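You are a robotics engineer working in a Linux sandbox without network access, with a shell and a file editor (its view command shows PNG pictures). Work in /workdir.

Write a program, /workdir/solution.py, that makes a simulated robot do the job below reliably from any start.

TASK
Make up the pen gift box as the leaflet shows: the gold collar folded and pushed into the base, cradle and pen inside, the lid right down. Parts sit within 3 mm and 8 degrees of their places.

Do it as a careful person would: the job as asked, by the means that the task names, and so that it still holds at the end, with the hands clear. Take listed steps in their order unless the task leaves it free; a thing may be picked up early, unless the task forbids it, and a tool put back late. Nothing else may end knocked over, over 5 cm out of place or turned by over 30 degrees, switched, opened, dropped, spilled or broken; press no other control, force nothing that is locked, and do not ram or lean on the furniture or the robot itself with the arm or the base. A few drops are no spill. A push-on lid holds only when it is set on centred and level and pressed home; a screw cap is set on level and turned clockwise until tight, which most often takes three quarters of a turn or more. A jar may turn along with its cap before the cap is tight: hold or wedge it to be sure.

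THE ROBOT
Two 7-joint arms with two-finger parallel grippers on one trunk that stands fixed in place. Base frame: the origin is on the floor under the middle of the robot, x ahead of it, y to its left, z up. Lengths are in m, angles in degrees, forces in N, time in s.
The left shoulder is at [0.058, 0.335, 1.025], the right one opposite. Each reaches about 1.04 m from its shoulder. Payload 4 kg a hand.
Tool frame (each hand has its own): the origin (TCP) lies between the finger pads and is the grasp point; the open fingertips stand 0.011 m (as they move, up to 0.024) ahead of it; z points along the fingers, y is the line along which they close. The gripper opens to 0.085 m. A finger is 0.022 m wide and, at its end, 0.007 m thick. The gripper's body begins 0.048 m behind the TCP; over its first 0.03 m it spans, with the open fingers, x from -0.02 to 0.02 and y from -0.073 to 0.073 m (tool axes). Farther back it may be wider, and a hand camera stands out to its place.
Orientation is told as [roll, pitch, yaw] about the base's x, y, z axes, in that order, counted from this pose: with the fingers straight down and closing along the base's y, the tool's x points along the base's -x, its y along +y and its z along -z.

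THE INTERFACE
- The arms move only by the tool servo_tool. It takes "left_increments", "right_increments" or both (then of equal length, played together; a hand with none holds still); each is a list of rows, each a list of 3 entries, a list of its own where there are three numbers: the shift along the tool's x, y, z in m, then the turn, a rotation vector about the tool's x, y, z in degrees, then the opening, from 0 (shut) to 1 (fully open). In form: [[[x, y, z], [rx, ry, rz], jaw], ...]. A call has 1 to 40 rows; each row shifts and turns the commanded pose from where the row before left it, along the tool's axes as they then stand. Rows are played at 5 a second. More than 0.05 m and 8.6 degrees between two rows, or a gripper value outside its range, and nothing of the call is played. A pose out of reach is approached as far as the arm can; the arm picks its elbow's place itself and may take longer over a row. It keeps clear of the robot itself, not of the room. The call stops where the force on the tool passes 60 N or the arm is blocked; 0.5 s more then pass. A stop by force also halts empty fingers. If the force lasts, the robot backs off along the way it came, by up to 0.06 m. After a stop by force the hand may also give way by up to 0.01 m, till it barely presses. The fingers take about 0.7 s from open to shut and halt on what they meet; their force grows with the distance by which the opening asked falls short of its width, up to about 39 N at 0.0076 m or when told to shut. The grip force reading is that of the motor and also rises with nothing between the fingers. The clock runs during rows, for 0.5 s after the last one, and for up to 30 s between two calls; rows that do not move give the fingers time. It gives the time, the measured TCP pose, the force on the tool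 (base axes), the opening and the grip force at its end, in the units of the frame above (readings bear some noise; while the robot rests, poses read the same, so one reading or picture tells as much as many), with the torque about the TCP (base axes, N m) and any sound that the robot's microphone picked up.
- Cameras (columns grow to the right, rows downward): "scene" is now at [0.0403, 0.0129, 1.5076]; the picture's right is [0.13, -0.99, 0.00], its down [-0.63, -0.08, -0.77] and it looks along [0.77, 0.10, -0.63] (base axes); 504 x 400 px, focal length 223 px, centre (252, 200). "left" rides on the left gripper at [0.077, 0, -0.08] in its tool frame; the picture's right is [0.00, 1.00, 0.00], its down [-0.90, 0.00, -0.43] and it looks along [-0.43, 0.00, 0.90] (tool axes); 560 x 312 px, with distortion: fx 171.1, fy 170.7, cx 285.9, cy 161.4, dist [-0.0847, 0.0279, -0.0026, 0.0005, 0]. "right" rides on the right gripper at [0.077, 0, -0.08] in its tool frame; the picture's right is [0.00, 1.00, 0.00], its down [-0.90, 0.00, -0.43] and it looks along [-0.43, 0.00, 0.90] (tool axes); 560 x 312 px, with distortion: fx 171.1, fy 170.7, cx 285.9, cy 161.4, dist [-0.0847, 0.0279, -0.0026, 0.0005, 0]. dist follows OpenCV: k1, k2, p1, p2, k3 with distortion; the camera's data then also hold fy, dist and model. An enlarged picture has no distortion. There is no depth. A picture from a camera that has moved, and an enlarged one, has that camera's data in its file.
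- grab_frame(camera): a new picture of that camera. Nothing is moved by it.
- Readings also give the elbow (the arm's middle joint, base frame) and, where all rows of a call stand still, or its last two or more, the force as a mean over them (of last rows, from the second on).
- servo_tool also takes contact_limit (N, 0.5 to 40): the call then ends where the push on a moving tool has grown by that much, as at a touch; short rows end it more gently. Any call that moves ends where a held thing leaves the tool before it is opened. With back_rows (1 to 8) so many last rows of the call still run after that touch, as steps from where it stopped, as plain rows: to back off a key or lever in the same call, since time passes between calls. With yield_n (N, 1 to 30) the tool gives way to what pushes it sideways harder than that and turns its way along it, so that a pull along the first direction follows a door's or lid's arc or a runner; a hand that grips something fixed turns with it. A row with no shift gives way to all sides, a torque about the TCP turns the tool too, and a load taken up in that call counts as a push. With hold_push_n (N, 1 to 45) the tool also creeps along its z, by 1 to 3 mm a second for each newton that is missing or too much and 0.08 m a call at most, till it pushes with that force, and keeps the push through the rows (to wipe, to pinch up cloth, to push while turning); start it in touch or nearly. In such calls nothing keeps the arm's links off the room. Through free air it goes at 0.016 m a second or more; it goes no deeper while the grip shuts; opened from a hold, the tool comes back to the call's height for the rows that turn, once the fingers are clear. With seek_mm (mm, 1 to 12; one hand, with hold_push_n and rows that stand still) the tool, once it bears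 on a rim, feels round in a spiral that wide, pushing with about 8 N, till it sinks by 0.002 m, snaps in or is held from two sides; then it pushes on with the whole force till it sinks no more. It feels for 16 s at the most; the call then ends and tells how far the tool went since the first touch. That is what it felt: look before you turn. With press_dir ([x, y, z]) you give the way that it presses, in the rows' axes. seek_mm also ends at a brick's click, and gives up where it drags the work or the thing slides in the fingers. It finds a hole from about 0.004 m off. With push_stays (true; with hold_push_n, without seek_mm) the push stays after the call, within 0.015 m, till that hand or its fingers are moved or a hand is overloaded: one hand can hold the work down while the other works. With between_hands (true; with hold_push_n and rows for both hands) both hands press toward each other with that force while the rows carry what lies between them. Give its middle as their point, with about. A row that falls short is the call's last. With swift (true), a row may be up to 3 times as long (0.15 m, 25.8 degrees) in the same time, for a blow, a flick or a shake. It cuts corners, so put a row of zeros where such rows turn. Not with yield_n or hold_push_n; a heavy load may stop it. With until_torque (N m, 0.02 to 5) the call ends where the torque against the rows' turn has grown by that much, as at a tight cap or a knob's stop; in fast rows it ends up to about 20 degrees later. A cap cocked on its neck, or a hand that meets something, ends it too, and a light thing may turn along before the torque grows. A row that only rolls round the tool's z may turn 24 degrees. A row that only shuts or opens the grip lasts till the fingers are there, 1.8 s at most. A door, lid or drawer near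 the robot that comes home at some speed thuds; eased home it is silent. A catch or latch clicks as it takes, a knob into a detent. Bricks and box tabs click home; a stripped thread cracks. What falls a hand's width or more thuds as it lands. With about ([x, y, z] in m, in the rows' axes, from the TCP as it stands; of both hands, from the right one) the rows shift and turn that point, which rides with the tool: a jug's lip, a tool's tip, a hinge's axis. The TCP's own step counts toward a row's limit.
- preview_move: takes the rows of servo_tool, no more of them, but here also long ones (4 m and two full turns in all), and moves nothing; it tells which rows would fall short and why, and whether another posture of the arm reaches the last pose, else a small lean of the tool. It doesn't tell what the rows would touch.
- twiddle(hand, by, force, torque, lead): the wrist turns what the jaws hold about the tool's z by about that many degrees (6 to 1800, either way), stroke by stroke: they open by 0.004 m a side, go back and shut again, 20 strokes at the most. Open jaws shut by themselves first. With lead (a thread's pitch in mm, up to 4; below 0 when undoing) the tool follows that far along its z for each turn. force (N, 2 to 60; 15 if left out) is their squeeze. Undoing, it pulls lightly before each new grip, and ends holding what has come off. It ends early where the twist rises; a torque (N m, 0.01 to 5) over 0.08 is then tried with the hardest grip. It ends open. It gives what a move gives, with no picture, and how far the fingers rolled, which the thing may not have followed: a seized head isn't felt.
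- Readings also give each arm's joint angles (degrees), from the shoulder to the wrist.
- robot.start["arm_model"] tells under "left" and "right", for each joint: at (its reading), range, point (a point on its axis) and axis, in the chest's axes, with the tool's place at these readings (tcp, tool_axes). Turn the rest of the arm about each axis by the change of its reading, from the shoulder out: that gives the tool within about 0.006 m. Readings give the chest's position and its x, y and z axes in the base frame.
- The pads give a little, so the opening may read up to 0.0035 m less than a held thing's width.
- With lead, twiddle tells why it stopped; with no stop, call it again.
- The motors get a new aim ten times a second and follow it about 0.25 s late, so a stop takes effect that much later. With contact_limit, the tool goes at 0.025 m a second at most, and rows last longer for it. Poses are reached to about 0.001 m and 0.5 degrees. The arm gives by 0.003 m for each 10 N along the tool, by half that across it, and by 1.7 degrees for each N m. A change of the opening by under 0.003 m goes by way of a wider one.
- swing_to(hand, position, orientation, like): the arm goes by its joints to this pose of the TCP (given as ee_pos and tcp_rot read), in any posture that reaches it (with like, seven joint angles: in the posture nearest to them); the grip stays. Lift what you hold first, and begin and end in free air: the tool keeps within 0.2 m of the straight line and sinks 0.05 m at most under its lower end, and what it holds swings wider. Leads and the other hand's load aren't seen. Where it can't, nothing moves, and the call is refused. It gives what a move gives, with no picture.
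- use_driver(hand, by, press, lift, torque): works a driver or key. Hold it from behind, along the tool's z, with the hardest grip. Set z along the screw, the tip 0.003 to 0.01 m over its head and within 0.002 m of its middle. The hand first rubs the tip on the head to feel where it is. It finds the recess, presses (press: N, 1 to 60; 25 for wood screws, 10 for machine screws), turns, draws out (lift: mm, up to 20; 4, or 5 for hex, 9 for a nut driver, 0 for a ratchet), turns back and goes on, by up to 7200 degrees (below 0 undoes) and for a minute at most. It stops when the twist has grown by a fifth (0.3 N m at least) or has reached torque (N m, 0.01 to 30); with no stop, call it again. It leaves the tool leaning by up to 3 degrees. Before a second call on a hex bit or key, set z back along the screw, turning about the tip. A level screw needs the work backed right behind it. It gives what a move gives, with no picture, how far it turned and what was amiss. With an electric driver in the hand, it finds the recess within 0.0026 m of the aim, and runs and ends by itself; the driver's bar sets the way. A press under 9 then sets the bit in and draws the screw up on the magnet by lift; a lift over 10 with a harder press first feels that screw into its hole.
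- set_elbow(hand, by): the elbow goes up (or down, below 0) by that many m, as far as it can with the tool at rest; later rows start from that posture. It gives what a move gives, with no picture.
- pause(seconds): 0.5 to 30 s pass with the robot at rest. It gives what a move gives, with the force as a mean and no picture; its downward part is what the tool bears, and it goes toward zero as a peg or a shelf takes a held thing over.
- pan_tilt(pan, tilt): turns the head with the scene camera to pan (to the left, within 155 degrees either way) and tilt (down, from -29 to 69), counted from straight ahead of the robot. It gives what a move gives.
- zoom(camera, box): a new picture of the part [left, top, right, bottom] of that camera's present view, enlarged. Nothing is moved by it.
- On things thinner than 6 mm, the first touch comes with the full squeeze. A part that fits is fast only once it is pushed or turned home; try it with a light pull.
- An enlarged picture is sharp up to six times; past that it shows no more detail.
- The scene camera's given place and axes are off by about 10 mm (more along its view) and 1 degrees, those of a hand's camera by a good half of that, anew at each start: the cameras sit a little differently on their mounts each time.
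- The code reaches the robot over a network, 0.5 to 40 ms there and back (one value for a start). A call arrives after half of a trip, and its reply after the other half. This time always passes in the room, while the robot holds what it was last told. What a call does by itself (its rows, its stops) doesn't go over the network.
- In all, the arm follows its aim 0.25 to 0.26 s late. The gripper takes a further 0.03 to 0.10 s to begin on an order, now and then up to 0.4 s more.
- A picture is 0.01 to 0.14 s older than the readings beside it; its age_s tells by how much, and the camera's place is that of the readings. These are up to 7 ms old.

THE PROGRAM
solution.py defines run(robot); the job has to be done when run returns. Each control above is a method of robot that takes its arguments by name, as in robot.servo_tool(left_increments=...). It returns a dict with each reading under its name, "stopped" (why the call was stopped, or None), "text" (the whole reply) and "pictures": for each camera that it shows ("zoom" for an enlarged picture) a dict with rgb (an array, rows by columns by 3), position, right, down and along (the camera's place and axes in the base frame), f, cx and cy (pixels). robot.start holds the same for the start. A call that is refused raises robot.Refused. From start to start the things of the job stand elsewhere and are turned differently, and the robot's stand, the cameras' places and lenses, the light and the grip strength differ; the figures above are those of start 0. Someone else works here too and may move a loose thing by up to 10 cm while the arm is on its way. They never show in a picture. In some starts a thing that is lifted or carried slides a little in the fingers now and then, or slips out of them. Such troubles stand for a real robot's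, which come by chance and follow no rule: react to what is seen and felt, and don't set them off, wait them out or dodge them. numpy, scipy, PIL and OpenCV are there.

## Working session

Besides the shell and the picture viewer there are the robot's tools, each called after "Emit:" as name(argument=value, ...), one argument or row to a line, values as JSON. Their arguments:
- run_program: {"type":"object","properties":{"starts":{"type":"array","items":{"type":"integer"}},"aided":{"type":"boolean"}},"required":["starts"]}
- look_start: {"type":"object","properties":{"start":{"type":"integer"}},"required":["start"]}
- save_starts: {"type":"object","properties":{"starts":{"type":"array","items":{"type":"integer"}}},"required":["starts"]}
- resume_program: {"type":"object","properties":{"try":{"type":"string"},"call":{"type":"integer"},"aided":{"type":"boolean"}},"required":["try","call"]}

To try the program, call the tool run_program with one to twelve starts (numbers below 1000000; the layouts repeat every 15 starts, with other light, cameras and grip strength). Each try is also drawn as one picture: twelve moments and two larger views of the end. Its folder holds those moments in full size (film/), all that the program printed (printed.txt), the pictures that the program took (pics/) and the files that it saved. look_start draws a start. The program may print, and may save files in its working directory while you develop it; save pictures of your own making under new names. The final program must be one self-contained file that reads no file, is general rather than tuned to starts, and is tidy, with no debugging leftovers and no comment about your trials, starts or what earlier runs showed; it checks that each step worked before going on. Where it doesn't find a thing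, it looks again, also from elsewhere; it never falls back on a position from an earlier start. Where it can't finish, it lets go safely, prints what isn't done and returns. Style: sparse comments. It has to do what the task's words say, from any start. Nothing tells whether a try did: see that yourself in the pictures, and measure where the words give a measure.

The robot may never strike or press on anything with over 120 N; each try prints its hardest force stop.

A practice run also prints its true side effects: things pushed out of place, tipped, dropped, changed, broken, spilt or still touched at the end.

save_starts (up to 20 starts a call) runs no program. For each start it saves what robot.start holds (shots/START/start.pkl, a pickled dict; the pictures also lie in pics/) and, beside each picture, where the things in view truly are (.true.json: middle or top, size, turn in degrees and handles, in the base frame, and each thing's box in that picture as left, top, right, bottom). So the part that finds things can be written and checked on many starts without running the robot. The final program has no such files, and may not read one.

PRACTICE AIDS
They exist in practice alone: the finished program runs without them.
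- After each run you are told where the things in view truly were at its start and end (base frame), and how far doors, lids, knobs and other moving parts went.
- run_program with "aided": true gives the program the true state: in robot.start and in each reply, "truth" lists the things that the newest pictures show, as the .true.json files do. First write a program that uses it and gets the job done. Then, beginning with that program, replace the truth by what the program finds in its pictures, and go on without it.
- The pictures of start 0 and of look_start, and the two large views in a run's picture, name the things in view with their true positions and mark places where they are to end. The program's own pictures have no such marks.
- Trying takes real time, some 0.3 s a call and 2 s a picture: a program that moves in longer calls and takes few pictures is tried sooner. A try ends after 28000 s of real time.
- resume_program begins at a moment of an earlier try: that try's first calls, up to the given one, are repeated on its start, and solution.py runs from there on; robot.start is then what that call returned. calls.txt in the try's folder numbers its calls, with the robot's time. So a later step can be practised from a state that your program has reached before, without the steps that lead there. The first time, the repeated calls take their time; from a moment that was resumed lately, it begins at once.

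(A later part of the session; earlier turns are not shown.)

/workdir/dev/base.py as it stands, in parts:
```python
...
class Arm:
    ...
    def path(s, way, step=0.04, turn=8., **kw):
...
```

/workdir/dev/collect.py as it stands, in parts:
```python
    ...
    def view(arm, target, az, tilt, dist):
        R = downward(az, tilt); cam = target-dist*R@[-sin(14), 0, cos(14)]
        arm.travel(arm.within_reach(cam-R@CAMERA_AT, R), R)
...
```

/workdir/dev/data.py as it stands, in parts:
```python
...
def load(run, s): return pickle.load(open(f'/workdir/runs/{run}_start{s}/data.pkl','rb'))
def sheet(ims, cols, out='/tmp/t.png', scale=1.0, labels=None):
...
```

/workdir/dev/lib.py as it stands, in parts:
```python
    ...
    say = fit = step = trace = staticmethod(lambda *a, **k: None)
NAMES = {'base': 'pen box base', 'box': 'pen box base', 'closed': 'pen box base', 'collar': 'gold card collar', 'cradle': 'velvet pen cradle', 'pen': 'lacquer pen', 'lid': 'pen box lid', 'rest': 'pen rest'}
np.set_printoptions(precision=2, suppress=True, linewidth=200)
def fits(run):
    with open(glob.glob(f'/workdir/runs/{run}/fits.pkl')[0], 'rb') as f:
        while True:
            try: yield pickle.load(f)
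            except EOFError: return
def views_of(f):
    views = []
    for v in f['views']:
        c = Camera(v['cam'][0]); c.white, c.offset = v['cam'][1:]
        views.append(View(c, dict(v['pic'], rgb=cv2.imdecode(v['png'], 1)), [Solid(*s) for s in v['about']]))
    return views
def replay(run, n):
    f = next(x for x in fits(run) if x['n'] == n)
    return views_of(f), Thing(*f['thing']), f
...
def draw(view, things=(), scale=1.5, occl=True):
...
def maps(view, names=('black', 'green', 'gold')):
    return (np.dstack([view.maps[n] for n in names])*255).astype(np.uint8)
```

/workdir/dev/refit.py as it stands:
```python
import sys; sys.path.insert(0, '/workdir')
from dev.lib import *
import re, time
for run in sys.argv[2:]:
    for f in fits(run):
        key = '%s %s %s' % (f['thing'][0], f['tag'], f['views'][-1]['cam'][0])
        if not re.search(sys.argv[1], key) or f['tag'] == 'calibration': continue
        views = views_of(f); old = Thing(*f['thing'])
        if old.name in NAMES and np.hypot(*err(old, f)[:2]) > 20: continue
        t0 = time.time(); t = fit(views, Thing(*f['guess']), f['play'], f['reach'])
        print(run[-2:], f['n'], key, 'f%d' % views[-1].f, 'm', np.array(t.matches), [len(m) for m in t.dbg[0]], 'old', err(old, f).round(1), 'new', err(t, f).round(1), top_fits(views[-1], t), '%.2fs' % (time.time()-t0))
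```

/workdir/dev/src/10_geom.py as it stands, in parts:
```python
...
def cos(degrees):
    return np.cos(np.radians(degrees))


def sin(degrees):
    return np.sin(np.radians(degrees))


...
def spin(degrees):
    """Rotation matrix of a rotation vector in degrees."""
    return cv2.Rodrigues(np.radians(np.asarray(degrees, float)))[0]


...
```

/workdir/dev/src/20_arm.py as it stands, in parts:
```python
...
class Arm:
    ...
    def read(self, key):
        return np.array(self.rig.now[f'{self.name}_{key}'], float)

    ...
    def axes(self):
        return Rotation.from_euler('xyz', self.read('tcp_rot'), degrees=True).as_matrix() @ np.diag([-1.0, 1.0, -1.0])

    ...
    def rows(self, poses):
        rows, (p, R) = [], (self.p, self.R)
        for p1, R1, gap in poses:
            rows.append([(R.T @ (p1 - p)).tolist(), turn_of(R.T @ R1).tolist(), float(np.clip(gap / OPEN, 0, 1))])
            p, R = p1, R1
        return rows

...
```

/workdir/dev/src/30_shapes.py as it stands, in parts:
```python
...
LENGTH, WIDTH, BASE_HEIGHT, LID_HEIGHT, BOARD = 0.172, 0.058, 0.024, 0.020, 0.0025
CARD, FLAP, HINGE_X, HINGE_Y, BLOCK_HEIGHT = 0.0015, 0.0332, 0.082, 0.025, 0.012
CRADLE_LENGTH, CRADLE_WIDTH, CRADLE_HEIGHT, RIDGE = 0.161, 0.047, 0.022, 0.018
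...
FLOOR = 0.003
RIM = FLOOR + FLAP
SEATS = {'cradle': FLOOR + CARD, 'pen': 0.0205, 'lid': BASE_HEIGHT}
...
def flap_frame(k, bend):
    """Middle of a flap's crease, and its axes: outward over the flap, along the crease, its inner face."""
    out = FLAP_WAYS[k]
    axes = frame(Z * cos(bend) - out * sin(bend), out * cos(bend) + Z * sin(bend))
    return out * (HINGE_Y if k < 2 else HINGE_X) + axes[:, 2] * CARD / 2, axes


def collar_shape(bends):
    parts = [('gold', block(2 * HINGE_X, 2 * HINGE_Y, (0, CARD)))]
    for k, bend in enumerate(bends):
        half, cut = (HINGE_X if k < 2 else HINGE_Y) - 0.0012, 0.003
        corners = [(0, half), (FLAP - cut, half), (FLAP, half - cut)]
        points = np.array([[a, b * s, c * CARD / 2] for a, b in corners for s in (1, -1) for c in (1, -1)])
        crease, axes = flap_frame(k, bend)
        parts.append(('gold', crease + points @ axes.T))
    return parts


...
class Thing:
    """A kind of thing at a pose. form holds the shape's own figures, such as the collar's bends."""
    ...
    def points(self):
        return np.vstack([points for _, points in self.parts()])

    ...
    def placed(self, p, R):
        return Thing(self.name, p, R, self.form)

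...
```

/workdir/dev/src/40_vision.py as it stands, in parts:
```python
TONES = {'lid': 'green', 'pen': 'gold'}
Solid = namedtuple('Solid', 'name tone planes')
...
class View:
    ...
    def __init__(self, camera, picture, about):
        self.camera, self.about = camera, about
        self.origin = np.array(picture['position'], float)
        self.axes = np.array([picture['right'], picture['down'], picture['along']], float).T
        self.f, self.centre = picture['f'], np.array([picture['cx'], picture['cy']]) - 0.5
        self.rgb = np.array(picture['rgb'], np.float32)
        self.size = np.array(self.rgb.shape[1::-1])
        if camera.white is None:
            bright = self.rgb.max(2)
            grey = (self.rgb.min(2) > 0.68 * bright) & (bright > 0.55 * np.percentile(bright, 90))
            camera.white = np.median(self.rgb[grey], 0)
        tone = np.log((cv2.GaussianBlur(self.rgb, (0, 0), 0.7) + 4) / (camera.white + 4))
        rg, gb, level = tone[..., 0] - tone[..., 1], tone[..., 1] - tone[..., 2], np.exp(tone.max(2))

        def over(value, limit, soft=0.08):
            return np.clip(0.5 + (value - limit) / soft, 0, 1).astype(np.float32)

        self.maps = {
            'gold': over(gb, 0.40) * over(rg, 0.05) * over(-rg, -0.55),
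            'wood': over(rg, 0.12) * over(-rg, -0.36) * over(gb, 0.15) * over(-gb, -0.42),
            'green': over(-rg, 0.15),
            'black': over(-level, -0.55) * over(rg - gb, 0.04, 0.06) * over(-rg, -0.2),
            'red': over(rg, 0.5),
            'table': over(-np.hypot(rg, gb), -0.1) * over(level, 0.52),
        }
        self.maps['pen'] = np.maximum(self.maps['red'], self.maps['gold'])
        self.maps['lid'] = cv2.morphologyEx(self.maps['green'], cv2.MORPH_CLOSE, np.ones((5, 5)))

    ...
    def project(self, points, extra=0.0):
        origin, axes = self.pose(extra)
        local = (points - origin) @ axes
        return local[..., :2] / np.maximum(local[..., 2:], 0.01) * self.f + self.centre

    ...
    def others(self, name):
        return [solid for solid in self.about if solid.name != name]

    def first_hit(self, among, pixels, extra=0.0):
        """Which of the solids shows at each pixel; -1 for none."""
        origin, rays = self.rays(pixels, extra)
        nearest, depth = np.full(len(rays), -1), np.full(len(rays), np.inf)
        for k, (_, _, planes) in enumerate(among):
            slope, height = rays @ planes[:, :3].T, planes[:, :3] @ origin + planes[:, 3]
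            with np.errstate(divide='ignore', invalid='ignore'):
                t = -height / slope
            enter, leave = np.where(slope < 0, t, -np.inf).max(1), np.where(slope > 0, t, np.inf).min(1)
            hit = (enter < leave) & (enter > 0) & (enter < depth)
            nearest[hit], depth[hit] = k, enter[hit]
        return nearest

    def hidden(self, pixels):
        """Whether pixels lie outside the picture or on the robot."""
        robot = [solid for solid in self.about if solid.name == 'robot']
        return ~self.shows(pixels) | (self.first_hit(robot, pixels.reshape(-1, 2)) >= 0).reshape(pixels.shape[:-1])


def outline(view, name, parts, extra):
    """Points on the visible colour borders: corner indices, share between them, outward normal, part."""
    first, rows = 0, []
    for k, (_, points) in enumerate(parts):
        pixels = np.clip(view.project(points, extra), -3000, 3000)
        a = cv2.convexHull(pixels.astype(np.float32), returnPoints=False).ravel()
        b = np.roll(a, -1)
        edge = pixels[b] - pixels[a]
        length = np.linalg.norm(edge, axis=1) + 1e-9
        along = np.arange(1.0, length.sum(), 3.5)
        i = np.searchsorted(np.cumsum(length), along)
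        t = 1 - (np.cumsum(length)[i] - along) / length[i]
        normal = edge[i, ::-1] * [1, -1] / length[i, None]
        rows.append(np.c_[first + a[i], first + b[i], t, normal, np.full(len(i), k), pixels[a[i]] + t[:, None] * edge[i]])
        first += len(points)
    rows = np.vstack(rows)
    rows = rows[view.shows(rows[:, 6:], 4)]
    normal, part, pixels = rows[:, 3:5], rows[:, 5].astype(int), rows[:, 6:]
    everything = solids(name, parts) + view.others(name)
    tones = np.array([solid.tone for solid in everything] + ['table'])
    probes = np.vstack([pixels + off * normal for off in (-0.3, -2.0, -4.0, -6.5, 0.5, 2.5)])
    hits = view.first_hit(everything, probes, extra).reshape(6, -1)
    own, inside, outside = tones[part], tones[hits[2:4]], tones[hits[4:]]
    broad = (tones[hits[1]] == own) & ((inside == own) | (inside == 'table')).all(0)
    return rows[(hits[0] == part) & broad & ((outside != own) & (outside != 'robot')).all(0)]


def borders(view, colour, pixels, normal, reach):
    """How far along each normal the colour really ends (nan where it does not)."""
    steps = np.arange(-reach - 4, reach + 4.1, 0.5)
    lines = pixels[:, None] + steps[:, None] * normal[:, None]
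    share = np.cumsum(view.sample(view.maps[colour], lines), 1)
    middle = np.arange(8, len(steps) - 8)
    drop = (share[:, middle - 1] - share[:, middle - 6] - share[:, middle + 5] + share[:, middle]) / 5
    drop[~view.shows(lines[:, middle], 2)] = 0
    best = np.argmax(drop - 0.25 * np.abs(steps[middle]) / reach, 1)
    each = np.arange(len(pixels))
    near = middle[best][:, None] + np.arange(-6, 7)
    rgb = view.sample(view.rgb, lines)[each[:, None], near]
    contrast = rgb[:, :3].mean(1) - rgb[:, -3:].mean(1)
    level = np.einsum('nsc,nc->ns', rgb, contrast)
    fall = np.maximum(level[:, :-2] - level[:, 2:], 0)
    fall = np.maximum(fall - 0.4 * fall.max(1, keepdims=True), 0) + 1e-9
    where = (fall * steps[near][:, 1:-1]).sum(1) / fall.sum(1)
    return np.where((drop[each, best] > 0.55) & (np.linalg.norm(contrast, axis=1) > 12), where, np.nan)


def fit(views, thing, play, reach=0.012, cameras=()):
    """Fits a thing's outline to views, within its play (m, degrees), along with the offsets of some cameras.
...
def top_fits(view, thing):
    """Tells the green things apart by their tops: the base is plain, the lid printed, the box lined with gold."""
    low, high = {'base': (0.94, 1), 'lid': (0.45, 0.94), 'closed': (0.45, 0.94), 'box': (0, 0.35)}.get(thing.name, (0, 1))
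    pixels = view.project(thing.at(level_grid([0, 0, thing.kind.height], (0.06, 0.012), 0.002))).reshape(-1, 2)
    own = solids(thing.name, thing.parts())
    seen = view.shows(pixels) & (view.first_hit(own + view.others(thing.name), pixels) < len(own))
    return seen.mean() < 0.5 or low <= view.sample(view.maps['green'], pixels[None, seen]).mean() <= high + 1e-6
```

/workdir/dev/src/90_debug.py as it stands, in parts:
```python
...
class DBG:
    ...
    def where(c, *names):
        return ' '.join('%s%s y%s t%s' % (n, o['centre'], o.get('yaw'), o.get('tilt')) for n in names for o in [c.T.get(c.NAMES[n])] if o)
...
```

```bash
cd /workdir; sed -i "s/{'base': (0.94, 1), 'lid': (0.45, 0.94), 'closed': (0.45, 0.94), 'box': (0, 0.35)}/{'base': (0.88, 1), 'lid': (0.2, 0.88), 'closed': (0.2, 0.88), 'box': (0, 0.15)}/" dev/src/40_vision.py
cat > /tmp/a.py <<'E'
import sys; sys.path.insert(0, '/workdir')
from dev.lib import *
ims=[]
for run,n,box in (('022_start1',24,(250,70,370,150)),('022_start2',46,(260,80,380,160)),('022_start2',63,(220,90,340,170))):
    views,t,f=replay(run,n); v=views[-1]
    x0,y0,x1,y1=box
    for im in (v.rgb.astype(np.uint8), maps(v,('table','green','gold'))):
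        ims.append(cv2.resize(im[y0:y1,x0:x1],None,fx=5,fy=5,interpolation=cv2.INTER_NEAREST))
    print(v.camera.white)
    col=(x0+x1)//2
    if n==24: print(v.rgb[95:125,col].astype(int).T)
sheet(ims,2)
E
python3 /tmp/a.py
```

```text
[136. 141. 127.]
[[117 116 114 115 113 112 111 111 111 109 108 107 104 102  99  97  96  95  93  88  87  84  80  75  73  67  64  60  59  56]
 [122 121 119 119 117 117 116 115 115 113 112 112 109 107 103 101 100  99  97  92  89  86  82  77  75  69  66  62  60  58]
 [109 108 106 106 105 105 104 103 103 101 101 101  97  95  91  89  89  88  86  82  80  78  75  70  68  63  60  56  54  51]]
[153. 152. 137.]
[176. 174. 156.]
```

View /tmp/t.png

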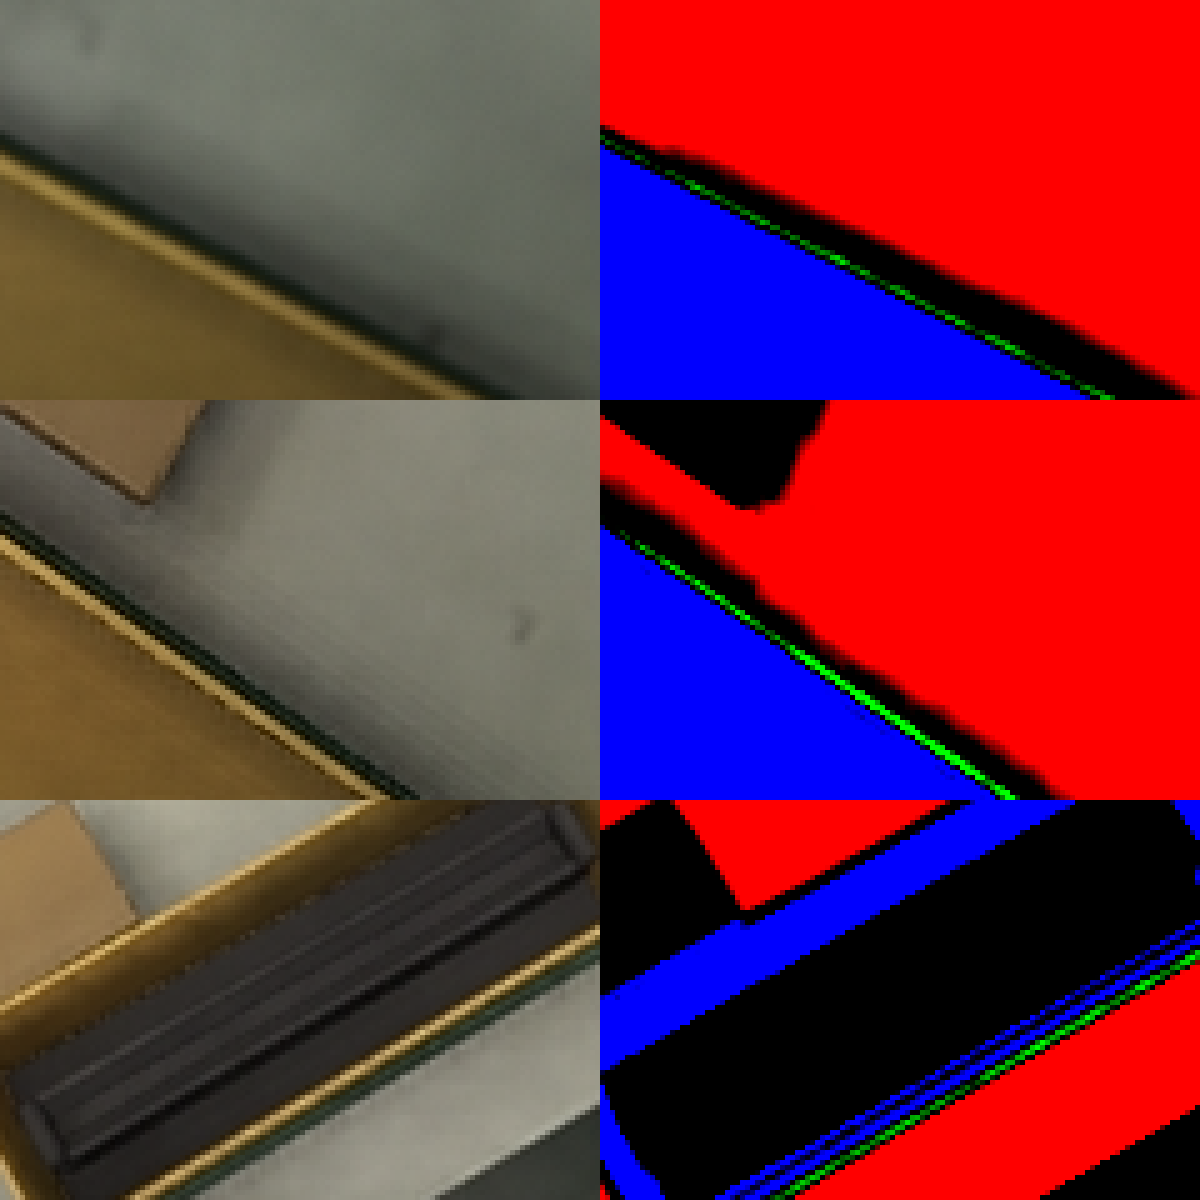

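```bash
cd /workdir; python3 dev/refit.py 'collar' 022_start1 | cut -c1-120 > /tmp/before.txt; python3 - <<'E'
p='/workdir/dev/src/40_vision.py'; s=open(p).read()
s=s.replace('''        """Which of the solids shows at each pixel; -1 for none."""
        origin, rays = self.rays(pixels, extra)
        nearest, depth = np.full(len(rays), -1), np.full(len(rays), np.inf)''','''        """Which of the solids shows at each pixel (-1 for none), and how squarely it is seen there."""
        origin, rays = self.rays(pixels, extra)
        nearest, depth, facing = np.full(len(rays), -1), np.full(len(rays), np.inf), np.ones(len(rays))''')
s=s.replace('''            enter, leave = np.where(slope < 0, t, -np.inf).max(1), np.where(slope > 0, t, np.inf).min(1)
            hit = (enter < leave) & (enter > 0) & (enter < depth)
            nearest[hit], depth[hit] = k, enter[hit]
        return nearest
''','''            entries = np.where(slope < 0, t, -np.inf)
            enter, leave = entries.max(1), np.where(slope > 0, t, np.inf).min(1)
            hit = (enter < leave) & (enter > 0) & (enter < depth)
            nearest[hit], depth[hit], facing[hit] = k, enter[hit], -slope[hit, entries[hit].argmax(1)]
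        return nearest, facing
''')
s=s.replace("(self.first_hit(robot, pixels.reshape(-1, 2)) >= 0)","(self.first_hit(robot, pixels.reshape(-1, 2))[0] >= 0)")
s=s.replace("view.others(thing.name), pixels) < len(own))","view.others(thing.name), pixels)[0] < len(own))")
s=s.replace('''    hits = view.first_hit(everything, probes, extra).reshape(6, -1)
''','''    hits, facing = (found.reshape(6, -1) for found in view.first_hit(everything, probes, extra))
''')
s=s.replace('''.all(0)
    return rows[(hits[0] == part) & broad & (''','''.all(0)
    glancing = (own == 'green') & (facing[0] < 0.17)
    return rows[(hits[0] == part) & broad & ~glancing & (''')
s=s.replace("TONES = {'lid': 'green', 'pen': 'gold'}","TONES = {'lid': 'green', 'pen': 'card', 'wood': 'card'}")
s=s.replace("""            'wood': over""","""            'card': over(gb, 0.22) * over(rg, 0.04) * over(-rg, -0.55),
            'wood': over""")
open(p,'w').write(s)
p='/workdir/dev/src/30_shapes.py'; s=open(p).read()
s=s.replace("parts = [('gold', block","parts = [('card', block").replace("parts.append(('gold',","parts.append(('card',")
open(p,'w').write(s)
p='/workdir/dev/lib.py'; s=open(p).read()
s=s.replace("[Solid(*s) for s in v['about']]","[Solid(n, {'gold': 'card', 'wood': 'card'}.get(t, t), p) for n, t, p in v['about']]")
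open(p,'w').write(s)
E
python3 dev/refit.py 'collar' 022_start1 | cut -c1-120 > /tmp/after.txt; paste -d'\n' /tmp/before.txt /tmp/after.txt | sed 's/old.*new//' | paste - - ; python3 dev/refit.py 'box' 022_start1 022_start2 | cut -c1-150 | sed 's/old.*new//'
```

```text
t1 2 collar  scene f425 m [0.96] [81]  [-2.8 -0.   2.8 -0.2] True 0.07s	t1 2 collar  scene f425 m [0.9] [81]  [-2.3 -0.5  2.3 -0.2] True 0.07s
t1 9 collar  left f161 m [1.] [34]  [0.1 0.5 0.7 0.1] True 0.08s	t1 9 collar  left f161 m [1.] [34]  [0.1 0.5 0.7 0.1] True 0.08s
t1 14 collar  left f283 m [1.] [202]  [-0.2  0.2 -0.5  0. ] True 0.16s	t1 14 collar  left f283 m [1.] [202]  [-0.2  0.2 -0.5  0. ] True 0.17s
t1 15 collar  left f238 m [1.] [206]  [-0.2  0.2 -0.3  0.1] True 0.17s	t1 15 collar  left f238 m [0.99] [207]  [-0.2  0.2 -0.3  0.1] True 0.16s
t1 16 collar held left f161 m [0.97] [152]  [-0.1 -0.9  0.4  0.1] True 0.13s	t1 16 collar held left f161 m [0.97] [150]  [-0.1 -0.9  0.3  0.1] True 0.16s
t1 17 collar held left f164 m [0.96] [158]  [ 0.2 -0.2 -0.1 -0.4] True 0.14s	t1 17 collar held left f164 m [0.96] [157]  [ 0.1 -0.2 -0.1 -0.4] True 0.14s
t1 18 collar held left f166 m [0.97] [163]  [-0.  -0.9 -0.1 -0.4] True 0.14s	t1 18 collar held left f166 m [0.96] [162]  [-0.1 -0.9 -0.1 -0.4] True 0.15s
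t1 19 collar held left f161 m [0.98] [168]  [ 0.1 -0.7  1.7  0. ] True 0.16s	t1 19 collar held left f161 m [0.98] [168]  [ 0.1 -0.8  1.7  0. ] True 0.16s
t1 20 collar held left f256 m [0.96] [224]  [-0.  -0.6  0.5 -0.4] True 0.16s	t1 20 collar held left f256 m [0.9] [198]  [ 0.3 -1.2  1.5 -0.3] True 0.17s
t1 21 collar held right f303 m [0.95 0.98] [205, 211]  [ 0.1  0.7  0.4 -0.5] True 0.39s	t1 21 collar held right f303 m [0.98 0.99] [205, 211]  [ 0.2  0.7  0.5 -0.5] True 0.40s
t1 23 collar held right f366 m [0.99] [367]  [-0.9 -0.   0.2 -0.2] True 0.27s	t1 23 collar held right f366 m [0.99] [368]  [-0.9  0.   0.2 -0.2] True 0.27s
t1 24 box  right f309 m [0.89] [234]  [ 0.6 -0.6  0.  -0.3] True 0.40s
t1 25 box  right f161 m [0.88] [119]  [ 0.5 -0.9 -0.  -0.3] True 0.20s
t1 27 box  right f317 m [0.66 0.76] [159, 233]  [ 0.2 -0.6  0.2 -0.4] True 0.58s
t1 28 box  right f161 m [0.61] [119]  [ 0.   0.  -0.2 -0.3] True 0.20s
t2 32 box  right f424 m [0.94] [400]  [ 0.7 -0.3  1.3 -0.1] True 0.49s
t2 33 box  right f435 m [0.95 0.95] [296, 318]  [ 0.3 -0.2  1.2 -0.1] True 0.92s
t2 39 box stands scene f425 m [0.93] [80]  [ 0.2 -1.4  1.2 -0.2] True 0.13s
t2 40 box  right f260 m [0.9] [138]  [0.3 0.  1.1 0.1] True 0.27s
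t2 43 box  right f194 m [0.88 0.87] [138, 136]  [ 0.3 -0.2  0.9 -0.1] True 0.57s
t2 44 box held right f178 m [0.73] [107]  [ 0.3 -1.1  3.9 -0.3] True 0.34s
t2 45 box held right f178 m [0.84] [75]  [-0.3 -0.7  3.4  0.1] True 0.33s
t2 46 box  right f285 m [0.77] [264]  [-0.1  0.2  0.8 -0.4] True 0.37s
t2 47 box  right f161 m [0.92] [107]  [ 0.6 -0.7  0.7 -0.5] True 0.20s
t2 48 box  right f296 m [0.94 0.85] [107, 168]  [-0.3 -0.4  0.7 -0.5] True 0.53s
t2 49 box  right f161 m [0.61] [93]  [ 0.  -0.2  0.6 -0.6] True 0.20s
t2 55 box stands scene f1265 m [0.95] [169]  [ 0.  -0.3  0.7 -0.7] True 0.37s
t2 57 box stands scene f1265 m [0.89] [162]  [-0.  -0.3  0.7 -0.7] True 0.35s
t2 59 box  left f294 m [0.85] [136]  [ 0.4 -1.2  0.8 -0.4] True 0.37s
t2 60 box  left f161 m [0.95] [75]  [ 0.5 -0.3  0.7 -0.4] True 0.19s
t2 62 box  left f300 m [0.86 0.79] [74, 175]  [-0.7 -0.1  0.6 -0.3] True 0.52s
t2 63 box  left f161 m [0.55] [95]  [-0.8 -0.3  0.6 -0.5] True 0.20s
t2 68 box stands scene f425 m [0.83] [70]  [ 0.1  0.3  0.7 -0.5] True 0.14s
t2 71 box  right f259 m [0.9] [117]  [-0.5 -0.2  0.8 -0.4] True 0.28s
t2 73 box  right f195 m [0.83 0.85] [117, 112]  [-0.2 -0.7  0.5 -0.5] True 0.58s
t2 74 box  right f161 m [0.96] [106]  [-0.1 -1.1  0.7 -0.6] True 0.25s
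t2 76 box held right f179 m [0.74] [76]  [-0.3  0.1  1.7 -0.6] True 0.36s
t2 77 box held right f178 m [0.75] [77]  [ 0.7  0.   2.1 -0.7] True 0.32s
t2 78 box  right f288 m [0.76] [131]  [ 0.1 -0.3  0.8 -0.5] True 0.36s
t2 79 box  right f296 m [0.7 0.8] [132, 178]  [-0.1  0.   0.6 -0.6] True 0.68s
```

```bash
cd /workdir; cat > /tmp/a.py <<'E'
import sys; sys.path.insert(0, '/workdir')
from dev.lib import *
ims=[]
for run,n,k in (('022_start1',27,1),('022_start1',20,0),('022_start2',79,0),('022_start2',63,0)):
    views,t,f=replay(run,n); v=views[k]
    t=fit(views, Thing(*f['guess']), f['play'], f['reach'])
    uv=v.project(t.points()); x0,y0=np.maximum(uv.min(0)-15,0).astype(int); x1,y1=(uv.max(0)+15).astype(int)
    sc=min(700/(x1-x0),400/(y1-y0))
    ims.append(draw(v,[t],sc,False)[int(y0*sc):int(y1*sc),int(x0*sc):int(x1*sc)])
    ims.append(cv2.resize(maps(v,('card','green','gold'))[y0:y1,x0:x1],None,fx=sc,fy=sc,interpolation=cv2.INTER_NEAREST))
sheet(ims,2)
E
python3 /tmp/a.py
```

```text
(no output)
```

View /tmp/t.png

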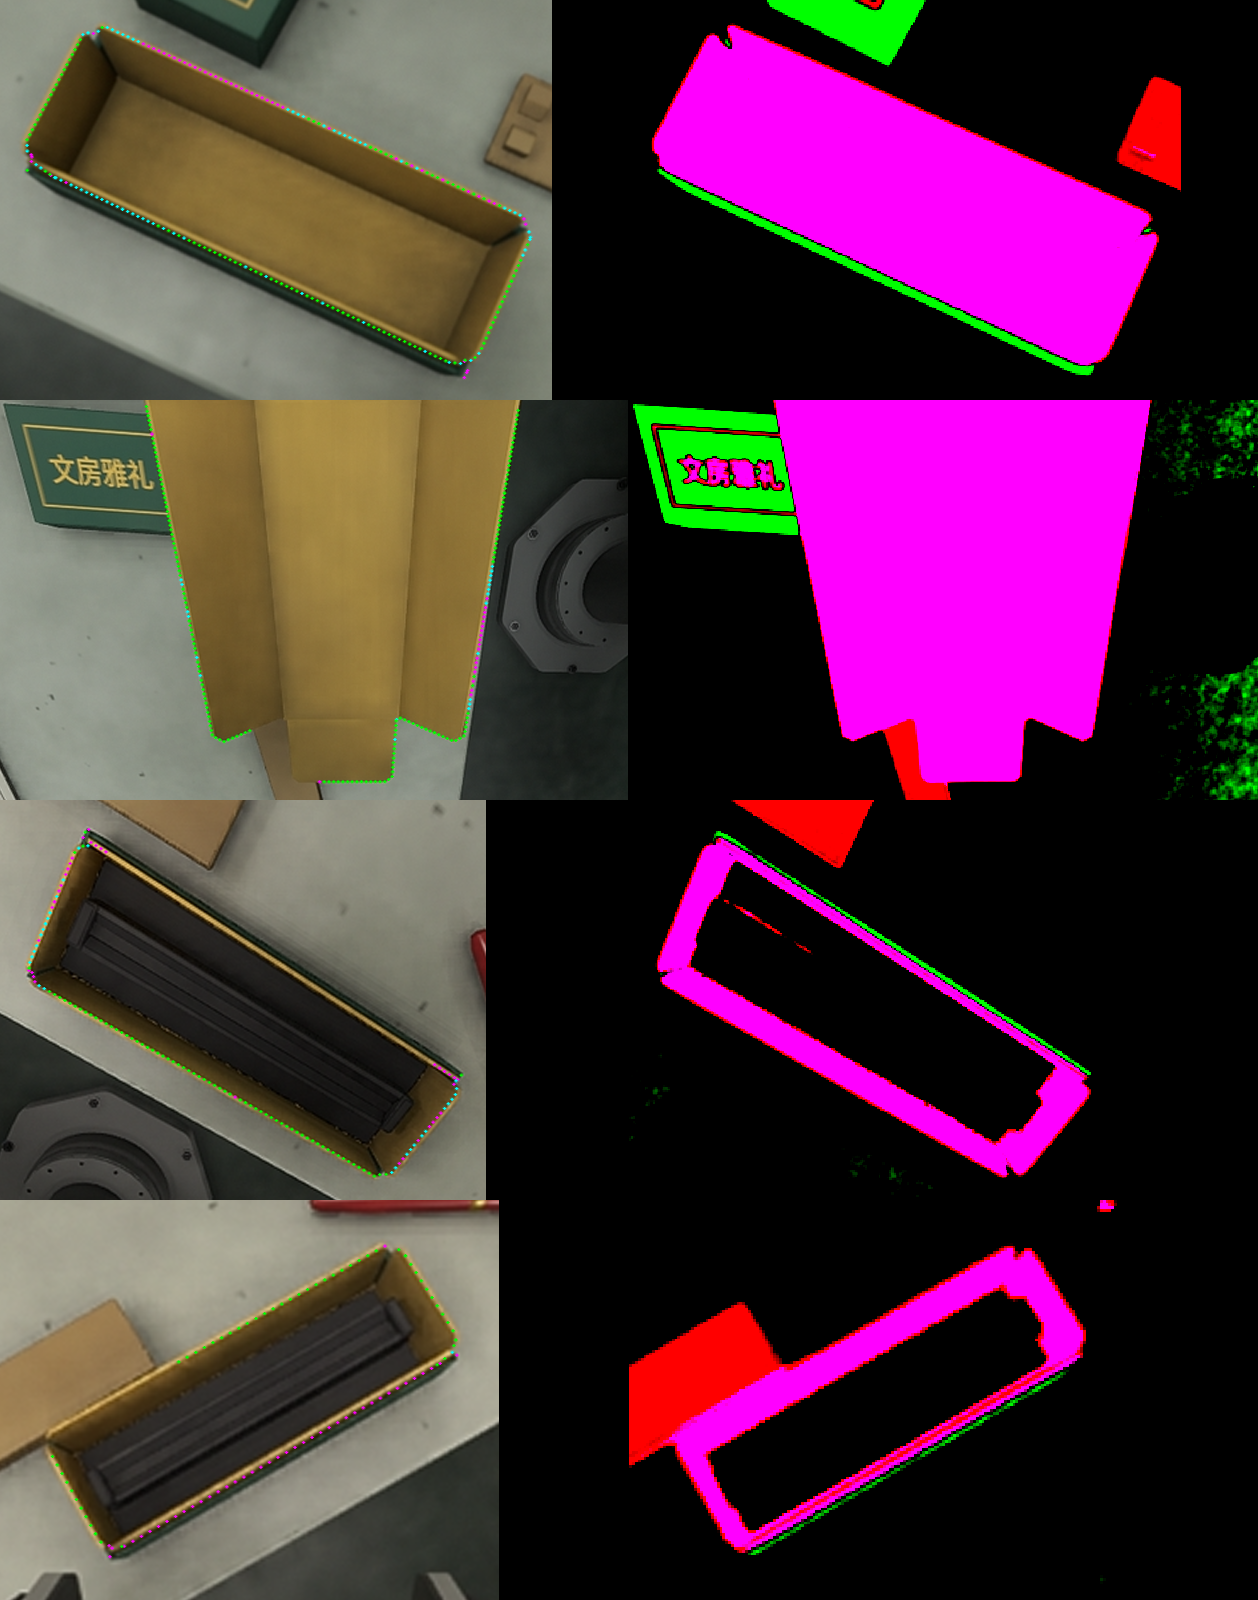

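```bash
cd /workdir; python3 - <<'E'
p='/workdir/dev/src/40_vision.py'; s=open(p).read()
s=s.replace('''    contrast = rgb[:, :3].mean(1) - rgb[:, -3:].mean(1)
''','''    beyond = rgb[:, -3:].mean(1) + 1
    contrast = rgb[:, :3].mean(1) - beyond
    if colour == 'card':  # its cut edges are lit brightly, so only the hue tells where it ends
        contrast -= beyond * ((contrast * beyond).sum(1) / (beyond * beyond).sum(1))[:, None]
''')
open(p,'w').write(s)
E
python3 dev/refit.py 'collar' 022_start1 | cut -c1-120 > /tmp/after.txt; paste -d'\n' /tmp/before.txt /tmp/after.txt | sed 's/old.*new//' | paste - - ; python3 dev/refit.py 'box' 022_start1 022_start2 | cut -c1-150 | sed 's/old.*new//'
```

```text
t1 2 collar  scene f425 m [0.96] [81]  [-2.8 -0.   2.8 -0.2] True 0.07s	t1 2 collar  scene f425 m [0.95] [80]  [-3.6 -0.4  3.  -0.1] True 0.07s
t1 9 collar  left f161 m [1.] [34]  [0.1 0.5 0.7 0.1] True 0.08s	t1 9 collar  left f161 m [1.] [34]  [0.4 0.3 0.8 0.1] True 0.09s
t1 14 collar  left f283 m [1.] [202]  [-0.2  0.2 -0.5  0. ] True 0.16s	t1 14 collar  left f283 m [1.] [202]  [-0.2  0.2 -0.4  0. ] True 0.16s
t1 15 collar  left f238 m [1.] [206]  [-0.2  0.2 -0.3  0.1] True 0.17s	t1 15 collar  left f238 m [1.] [206]  [-0.2  0.3 -0.3  0.1] True 0.16s
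t1 16 collar held left f161 m [0.97] [152]  [-0.1 -0.9  0.4  0.1] True 0.13s	t1 16 collar held left f161 m [0.97] [150]  [-0.  -0.9  0.2  0.1] True 0.13s
t1 17 collar held left f164 m [0.96] [158]  [ 0.2 -0.2 -0.1 -0.4] True 0.14s	t1 17 collar held left f164 m [0.97] [155]  [ 0.1 -0.2 -0.1 -0.4] True 0.13s
t1 18 collar held left f166 m [0.97] [163]  [-0.  -0.9 -0.1 -0.4] True 0.14s	t1 18 collar held left f166 m [0.97] [164]  [-0.  -1.   0.1 -0.4] True 0.16s
t1 19 collar held left f161 m [0.98] [168]  [ 0.1 -0.7  1.7  0. ] True 0.16s	t1 19 collar held left f161 m [0.98] [167]  [-0.1 -1.1  1.8 -0.1] True 0.13s
t1 20 collar held left f256 m [0.96] [224]  [-0.  -0.6  0.5 -0.4] True 0.16s	t1 20 collar held left f256 m [0.99] [200]  [ 0.2 -1.2  1.6 -0.4] True 0.17s
t1 21 collar held right f303 m [0.95 0.98] [205, 211]  [ 0.1  0.7  0.4 -0.5] True 0.39s	t1 21 collar held right f303 m [0.97 0.98] [204, 211]  [-0.   0.7  0.3 -0.5] True 0.39s
t1 23 collar held right f366 m [0.99] [367]  [-0.9 -0.   0.2 -0.2] True 0.27s	t1 23 collar held right f366 m [0.99] [368]  [-1.   0.2  0.3 -0.2] True 0.26s
t1 24 box  right f309 m [0.83] [229]  [-0.4  0.7 -0.  -0.3] True 0.37s
t1 25 box  right f161 m [0.52] [117]  [ 1.5  1.  -0.1 -0.3] True 0.20s
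t1 27 box  right f317 m [0.7  0.95] [159, 240]  [ 0.  -0.1  0.7 -0.4] True 0.58s
t1 28 box  right f161 m [0.46] [117]  [ 2.  -1.5 -0.1 -0.4] True 0.19s
t2 32 box  right f424 m [0.94] [400]  [ 0.7 -0.3  1.4 -0.1] True 0.45s
t2 33 box  right f435 m [0.97 0.95] [297, 318]  [ 0.3 -0.2  1.2 -0.1] True 0.87s
t2 39 box stands scene f425 m [0.93] [80]  [ 0.4 -2.9  1.2 -0.3] True 0.12s
t2 40 box  right f260 m [0.93] [137]  [ 0.4  0.   1.3 -0.1] True 0.25s
t2 43 box  right f194 m [0.98 0.98] [137, 138]  [ 0.2 -0.   1.3 -0.1] True 0.52s
t2 44 box held right f178 m [0.96] [107]  [ 0.2 -1.3  4.3 -0.1] True 0.31s
t2 45 box held right f178 m [0.86] [78]  [-0.6 -1.3  4.2  0.6] True 0.30s
t2 46 box  right f285 m [0.99] [188]  [-0.6 -0.2  1.2 -0.5] True 0.33s
t2 47 box  right f161 m [0.5] [111]  [ 1.6  0.8  0.7 -0.4] True 0.18s
t2 48 box  right f296 m [0.63 0.8 ] [151, 169]  [-0.1  0.1  1.2  0. ] True 0.47s
t2 49 box  right f161 m [0.52] [92]  [1.  1.1 0.7 0.1] True 0.17s
t2 55 box stands scene f1265 m [0.92] [168]  [-0.3 -0.2  0.7 -0.3] True 0.32s
t2 57 box stands scene f1265 m [0.87] [162]  [-0.  -0.3  0.7 -0.7] True 0.33s
t2 59 box  left f294 m [0.68] [139]  [-1.1 -1.6  0.7 -0.4] True 0.33s
t2 60 box  left f161 m [0.75] [97]  [-1.4 -1.8  0.7 -0.5] True 0.18s
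t2 62 box  left f300 m [0.57 0.82] [120, 179]  [-0.6 -1.   1.1 -0.2] True 0.50s
t2 63 box  left f161 m [0.38] [93]  [ 1.2  1.5  0.7 -0.4] True 0.19s
t2 68 box stands scene f425 m [0.85] [72]  [ 0.2 -0.6  0.7 -0.6] True 0.13s
t2 71 box  right f259 m [0.7] [115]  [-0.4  0.6  0.7 -0.5] True 0.26s
t2 73 box  right f195 m [0.72 0.79] [123, 111]  [-0.4  0.7  0.8 -0.3] True 0.55s
t2 74 box  right f161 m [0.8] [74]  [1.  0.7 0.7 0.1] True 0.22s
t2 76 box held right f179 m [0.96] [75]  [-0.6 -0.8  3.9 -0.5] True 0.32s
t2 77 box held right f178 m [0.99] [75]  [ 0.3 -0.8  4.4 -0.7] True 0.31s
t2 78 box  right f288 m [0.57] [160]  [-1.5  0.8  0.7 -0.5] True 0.34s
t2 79 box  right f296 m [0.89 0.99] [203, 177]  [ 0.1  0.   1.4 -0.5] True 0.65s
```

```bash
cd /workdir; cat > /tmp/a.py <<'E'
import sys; sys.path.insert(0, '/workdir')
import dev.lib as L
from dev.lib import *
src=open('/workdir/dev/src/40_vision.py').read()
for variant in ('plain','chroma'):
  exec(src if variant=='chroma' else src.replace("if colour == 'card':","if False:"), L.__dict__)
  print(variant)
  for run in ('022_start1','022_start2'):
    for f in fits(run):
        t=Thing(*f['thing'])
        if t.name not in('collar','box') or f['tag'] or np.hypot(*err(t,f)[:2])>5 or f['n'] in (32,33,48,62,71,73,74): continue
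        v=L.views_of(f)[-1]
        if v.camera.name=='scene': continue
        g=t.placed(np.r_[t.p[:2],0.752 if t.name=='collar' else 0.74],spin(t.yaw*Z)); g.form[:4]=0 if t.name=='collar' else [89.3,86.5,89.1,87.5] if run[-1]=='1' else [88.7,87.7,89.7,86.9]
        if t.name=='box': g.form[4]=0
        parts=g.parts(); m=L.outline(v,g.name,parts,0.0)
        m=m[[parts[int(k)][0]=='card' for k in m[:,5]]]
        gap=L.borders(v,'card',m[:,6:],m[:,3:5],5); ok=np.isfinite(gap)
        A=np.c_[np.ones(len(m)),m[:,3:5]][ok]; x=np.linalg.lstsq(A,gap[ok],rcond=None)[0]
        s=v.f/np.linalg.norm(t.p-v.origin)/1000
        print(run[-1],f['n'],t.name,'f%d'%v.f,'px/mm %.2f'%s,'bias px %.2f mm %.2f'%(x[0],x[0]/s),'sd %.2f'%np.std(gap[ok]-A@x), 'ok %.2f'%ok.mean())
E
python3 /tmp/a.py > /tmp/o.txt; n=$(($(wc -l < /tmp/o.txt)/2)); paste <(head -$n /tmp/o.txt) <(tail -$n /tmp/o.txt | cut -d' ' -f7-)
```

```text
plain	chroma
1 9 collar f161 px/mm 0.59 bias px -0.13 mm -0.22 sd 0.09 ok 1.00	bias px -0.02 mm -0.03 sd 0.10 ok 1.00
1 14 collar f283 px/mm 1.39 bias px -0.07 mm -0.05 sd 0.19 ok 1.00	bias px -0.05 mm -0.03 sd 0.18 ok 1.00
1 15 collar f238 px/mm 1.68 bias px -0.01 mm -0.01 sd 0.16 ok 1.00	bias px -0.07 mm -0.04 sd 0.15 ok 1.00
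1 24 box f309 px/mm 1.41 bias px 0.71 mm 0.50 sd 0.91 ok 1.00	bias px 1.74 mm 1.23 sd 0.91 ok 0.99
1 25 box f161 px/mm 0.73 bias px 0.33 mm 0.45 sd 0.77 ok 1.00	bias px 1.27 mm 1.74 sd 0.51 ok 0.99
1 27 box f317 px/mm 1.43 bias px 0.77 mm 0.54 sd 0.87 ok 1.00	bias px 1.69 mm 1.18 sd 0.87 ok 1.00
1 28 box f161 px/mm 0.73 bias px -0.24 mm -0.33 sd 0.52 ok 1.00	bias px 1.03 mm 1.42 sd 0.44 ok 1.00
2 14 collar f286 px/mm 1.39 bias px 0.16 mm 0.12 sd 0.18 ok 1.00	bias px 0.22 mm 0.16 sd 0.17 ok 1.00
2 15 collar f242 px/mm 1.68 bias px 0.40 mm 0.24 sd 0.21 ok 0.99	bias px 0.45 mm 0.27 sd 0.21 ok 0.99
2 22 collar f284 px/mm 1.39 bias px 0.38 mm 0.27 sd 0.23 ok 0.99	bias px 0.47 mm 0.33 sd 0.19 ok 0.99
2 23 collar f240 px/mm 1.65 bias px 0.58 mm 0.35 sd 0.25 ok 0.99	bias px 0.69 mm 0.42 sd 0.25 ok 0.99
2 40 box f260 px/mm 1.12 bias px 1.29 mm 1.15 sd 0.79 ok 0.98	bias px 2.08 mm 1.85 sd 0.42 ok 0.98
2 43 box f194 px/mm 1.09 bias px 0.50 mm 0.46 sd 0.83 ok 1.00	bias px 2.13 mm 1.95 sd 0.56 ok 1.00
2 46 box f285 px/mm 1.30 bias px 1.15 mm 0.88 sd 0.69 ok 1.00	bias px 2.20 mm 1.70 sd 0.60 ok 0.99
2 47 box f161 px/mm 0.73 bias px 0.42 mm 0.57 sd 0.54 ok 1.00	bias px 1.45 mm 1.98 sd 0.43 ok 1.00
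2 49 box f161 px/mm 0.73 bias px 0.41 mm 0.56 sd 0.79 ok 1.00	bias px 1.36 mm 1.86 sd 0.40 ok 1.00
2 59 box f294 px/mm 1.35 bias px 0.75 mm 0.55 sd 0.84 ok 1.00	bias px 1.89 mm 1.40 sd 0.96 ok 1.00
2 60 box f161 px/mm 0.74 bias px 0.35 mm 0.48 sd 0.68 ok 1.00	bias px 1.54 mm 2.07 sd 0.48 ok 1.00
2 63 box f161 px/mm 0.74 bias px 0.16 mm 0.22 sd 0.52 ok 1.00	bias px 1.51 mm 2.04 sd 0.27 ok 1.00
2 78 box f288 px/mm 1.31 bias px 1.13 mm 0.87 sd 0.75 ok 1.00	bias px 2.15 mm 1.65 sd 0.82 ok 1.00
2 79 box f296 px/mm 1.34 bias px 0.80 mm 0.60 sd 1.07 ok 1.00	bias px 2.15 mm 1.60 sd 0.56 ok 1.00
```

```bash
cd /workdir; cat > /tmp/a.py <<'E'
import sys; sys.path.insert(0, '/workdir')
from dev.lib import *
rows={'long':set(),'end':set()}
def recs():
    for d in sorted(glob.glob('/workdir/runs/02*/fits.pkl')+glob.glob('/workdir/runs/01[3-9]*/fits.pkl')):
        with open(d,'rb') as fh:
            while True:
                try: x=pickle.load(fh)
                except EOFError: break
                yield from (x if isinstance(x,list) else [x])
for f in recs():
    T=f['truth']; c=T.get('gold card collar')
    if not c or c.get('tilt',0)>0: continue
    for kind,(a,b) in (('long',('front','back')),('end',('left','right'))):
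        A,B=T[f'gold card collar {a} wall'],T[f'gold card collar {b} wall']
        mid=(np.array(A['centre'])+B['centre'])/2
        if np.linalg.norm((mid-c['centre'])[:2])>0.003 or abs(A['now']-B['now'])>6: continue
        rows[kind].add((round((A['now']+B['now'])/2,1),round(np.linalg.norm(np.subtract(A['centre'],B['centre'])[:2])*500,2),round((mid[2]-c['centre'][2])*1e3,1)))
for k,v in rows.items():
    v=np.array(sorted(v))
    for lo,hi in((-2,2),(50,62),(84,91)):
        s=v[(v[:,0]>lo)&(v[:,0]<hi)]; b=s[:,0]
        print(k,len(s),'bend %.1f'%b.mean(),'out-16.6cos %.2f +- %.2f'%((s[:,1]-16.6*cos(b)).mean(),(s[:,1]-16.6*cos(b)).std()),'up-16.6sin %.2f'%(s[:,2]-16.6*sin(b)).mean())
print(c, A)
E
python3 /tmp/a.py
```

```text
long 9 bend 0.1 out-16.6cos 25.12 +- 0.21 up-16.6sin 0.07
long 11 bend 52.8 out-16.6cos 25.18 +- 0.26 up-16.6sin 0.09
long 9 bend 88.1 out-16.6cos 25.32 +- 0.23 up-16.6sin -0.37
end 11 bend -1.0 out-16.6cos 82.17 +- 0.26 up-16.6sin -0.04
end 8 bend 57.2 out-16.6cos 82.33 +- 0.24 up-16.6sin -0.01
end 9 bend 88.4 out-16.6cos 82.35 +- 0.24 up-16.6sin -0.43
{'name': 'gold card collar', 'centre': [0.61, 0.001, 0.744], 'size': [0.164, 0.05, 0.002], 'yaw': -89.0, 'tilt': 0, 'foot_top_z': [0.743, 0.744]} {'name': 'gold card collar left wall', 'centre': [0.609, 0.083, 0.76], 'handles': [[0.609, 0.083, 0.767]], 'moves': 'turns', 'axis': [1.0, 0.01, 0.0], 'pivot': [0.609, 0.083, 0.744], 'now': 89.8, 'shut_open': [90.0, 0.0]}
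```

```bash
cd /workdir; python3 - <<'E'
p='/workdir/dev/src/30_shapes.py'; s=open(p).read()
s=s.replace("return out * (HINGE_Y if k < 2 else HINGE_X) + axes[:, 2] * CARD / 2, axes","return out * (HINGE_Y if k < 2 else HINGE_X) + Z * CARD / 2, axes")
s=s.replace("RIM = FLOOR + FLAP","RIM = FLOOR + CARD / 2 + FLAP")
s=s.replace("CARD, FLAP, HINGE_X, HINGE_Y, BLOCK_HEIGHT = 0.0015, 0.0332, 0.082, 0.025, 0.012","CARD, FLAP, HINGE_X, HINGE_Y, BLOCK_HEIGHT = 0.0015, 0.033, 0.0822, 0.0252, 0.012")
open(p,'w').write(s)
E
python3 dev/refit.py 'collar' 022_start1 | cut -c1-120 > /tmp/after.txt; paste -d'\n' /tmp/before.txt /tmp/after.txt | sed 's/old.*new//;s/True.*//' | paste - - ; python3 dev/refit.py 'box' 022_start1 022_start2 | cut -c1-150 | sed 's/old.*new//;s/True.*//' | paste - -
```

```text
t1 2 collar  scene f425 m [0.96] [81]  [-2.8 -0.   2.8 -0.2] 	t1 2 collar  scene f425 m [0.96] [79]  [-3.6 -0.2  3.  -0.1] 
t1 9 collar  left f161 m [1.] [34]  [0.1 0.5 0.7 0.1] 	t1 9 collar  left f161 m [1.] [34]  [0.3 0.4 0.8 0.1] 
t1 14 collar  left f283 m [1.] [202]  [-0.2  0.2 -0.5  0. ] 	t1 14 collar  left f283 m [0.99] [202]  [-0.2  0.  -0.5  0. ] 
t1 15 collar  left f238 m [1.] [206]  [-0.2  0.2 -0.3  0.1] 	t1 15 collar  left f238 m [1.] [206]  [-0.2  0.1 -0.5  0.1] 
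t1 16 collar held left f161 m [0.97] [152]  [-0.1 -0.9  0.4  0.1] 	t1 16 collar held left f161 m [0.96] [151]  [-0.  -1.1  0.3  0.1] 
t1 17 collar held left f164 m [0.96] [158]  [ 0.2 -0.2 -0.1 -0.4] 	t1 17 collar held left f164 m [0.97] [156]  [ 0.2 -0.4 -0.1 -0.4] 
t1 18 collar held left f166 m [0.97] [163]  [-0.  -0.9 -0.1 -0.4] 	t1 18 collar held left f166 m [0.97] [160]  [ 0.4 -0.9 -0.4 -0.4] 
t1 19 collar held left f161 m [0.98] [168]  [ 0.1 -0.7  1.7  0. ] 	t1 19 collar held left f161 m [0.98] [165]  [ 0.  -0.5  0.7 -0.1] 
t1 20 collar held left f256 m [0.96] [224]  [-0.  -0.6  0.5 -0.4] 	t1 20 collar held left f256 m [0.99] [198]  [ 0.4 -1.   0.4 -0.4] 
t1 21 collar held right f303 m [0.95 0.98] [205, 211]  [ 0.1  0.7  0.4 -0.5] 	t1 21 collar held right f303 m [0.97 0.98] [209, 213]  [ 0.2  0.7  0.5 -0.5] 
t1 23 collar held right f366 m [0.99] [367]  [-0.9 -0.   0.2 -0.2] 	t1 23 collar held right f366 m [0.99] [366]  [-1.3  0.1 -0.6 -0.2] 
t1 24 box  right f309 m [0.65] [329]  [-0.1 -0.3 -0.2 -0.3] 	t1 25 box  right f161 m [0.95] [115]  [ 0.1 -0.2  0.  -0.4] 
t1 27 box  right f317 m [0.95 0.93] [115, 168]  [ 0.2 -0.   0.1 -0.4] 	t1 28 box  right f161 m [0.61] [119]  [ 0.8 -0.1 -0.  -0.4] 
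t2 32 box  right f424 m [0.92] [313]  [ 0.7 -0.3  0.7 -0.1] 	t2 33 box  right f435 m [0.92 0.93] [204, 328]  [ 0.4 -0.1  0.8 -0.1] 
t2 39 box stands scene f425 m [0.94] [82]  [-0.1 -1.8  1.2 -0.4] 	t2 40 box  right f260 m [0.8] [144]  [ 0.2 -0.6  1.   0.1] 
t2 43 box  right f194 m [0.9  0.98] [143, 135]  [ 0.2 -0.6  0.9 -0.1] 	t2 44 box held right f178 m [0.91] [117]  [ 0.3 -1.1  0.5 -0. ] 
t2 45 box held right f178 m [0.88] [78]  [-0.2 -1.6  2.7  0.6] 	t2 46 box  right f285 m [0.97] [192]  [-0.7 -0.4  0.6 -0.5] 
t2 47 box  right f161 m [0.72] [143]  [ 0.1 -0.4  0.8 -0.4] 	t2 48 box  right f296 m [0.96 0.97] [109, 179]  [-0.3 -0.3  0.8 -0.4] 
t2 49 box  right f161 m [0.63] [92]  [ 0.4 -0.3  0.8 -0.3] 	t2 55 box stands scene f1265 m [0.99] [166]  [-0.5 -0.4  0.7 -1.2] 
t2 57 box stands scene f1265 m [0.94] [163]  [-0.  -0.3  0.7 -0.7] 	t2 59 box  left f294 m [0.95] [169]  [ 0.4 -0.4  0.7 -0.4] 
t2 60 box  left f161 m [0.66] [135]  [-0.3 -0.7  0.7 -0.5] 	t2 62 box  left f300 m [0.92 0.92] [109, 194]  [-0.6 -0.1  0.7 -0.3] 
t2 63 box  left f161 m [0.57] [105]  [-0.   0.3  0.8 -0.5] 	t2 68 box stands scene f425 m [0.97] [67]  [-0.6 -0.4  0.7 -0.8] 
t2 71 box  right f259 m [0.99] [121]  [-0.4 -0.5  0.8 -0.5] 	t2 73 box  right f195 m [0.98 0.98] [59, 165]  [-0.  -0.4  0.7 -0.5] 
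t2 74 box  right f161 m [1.] [132]  [-0.2 -0.4  0.8 -0.3] 	t2 76 box held right f179 m [0.9] [81]  [-0.3 -1.   1.5 -0.5] 
t2 77 box held right f178 m [0.91] [85]  [ 0.4 -0.8  1.7 -0.5] 	t2 78 box  right f288 m [0.9] [239]  [ 0.2 -0.4  0.9 -0.5] 
t2 79 box  right f296 m [0.96 0.89] [159, 195]  [-0.1 -0.1  0.8 -0.5] 	
```

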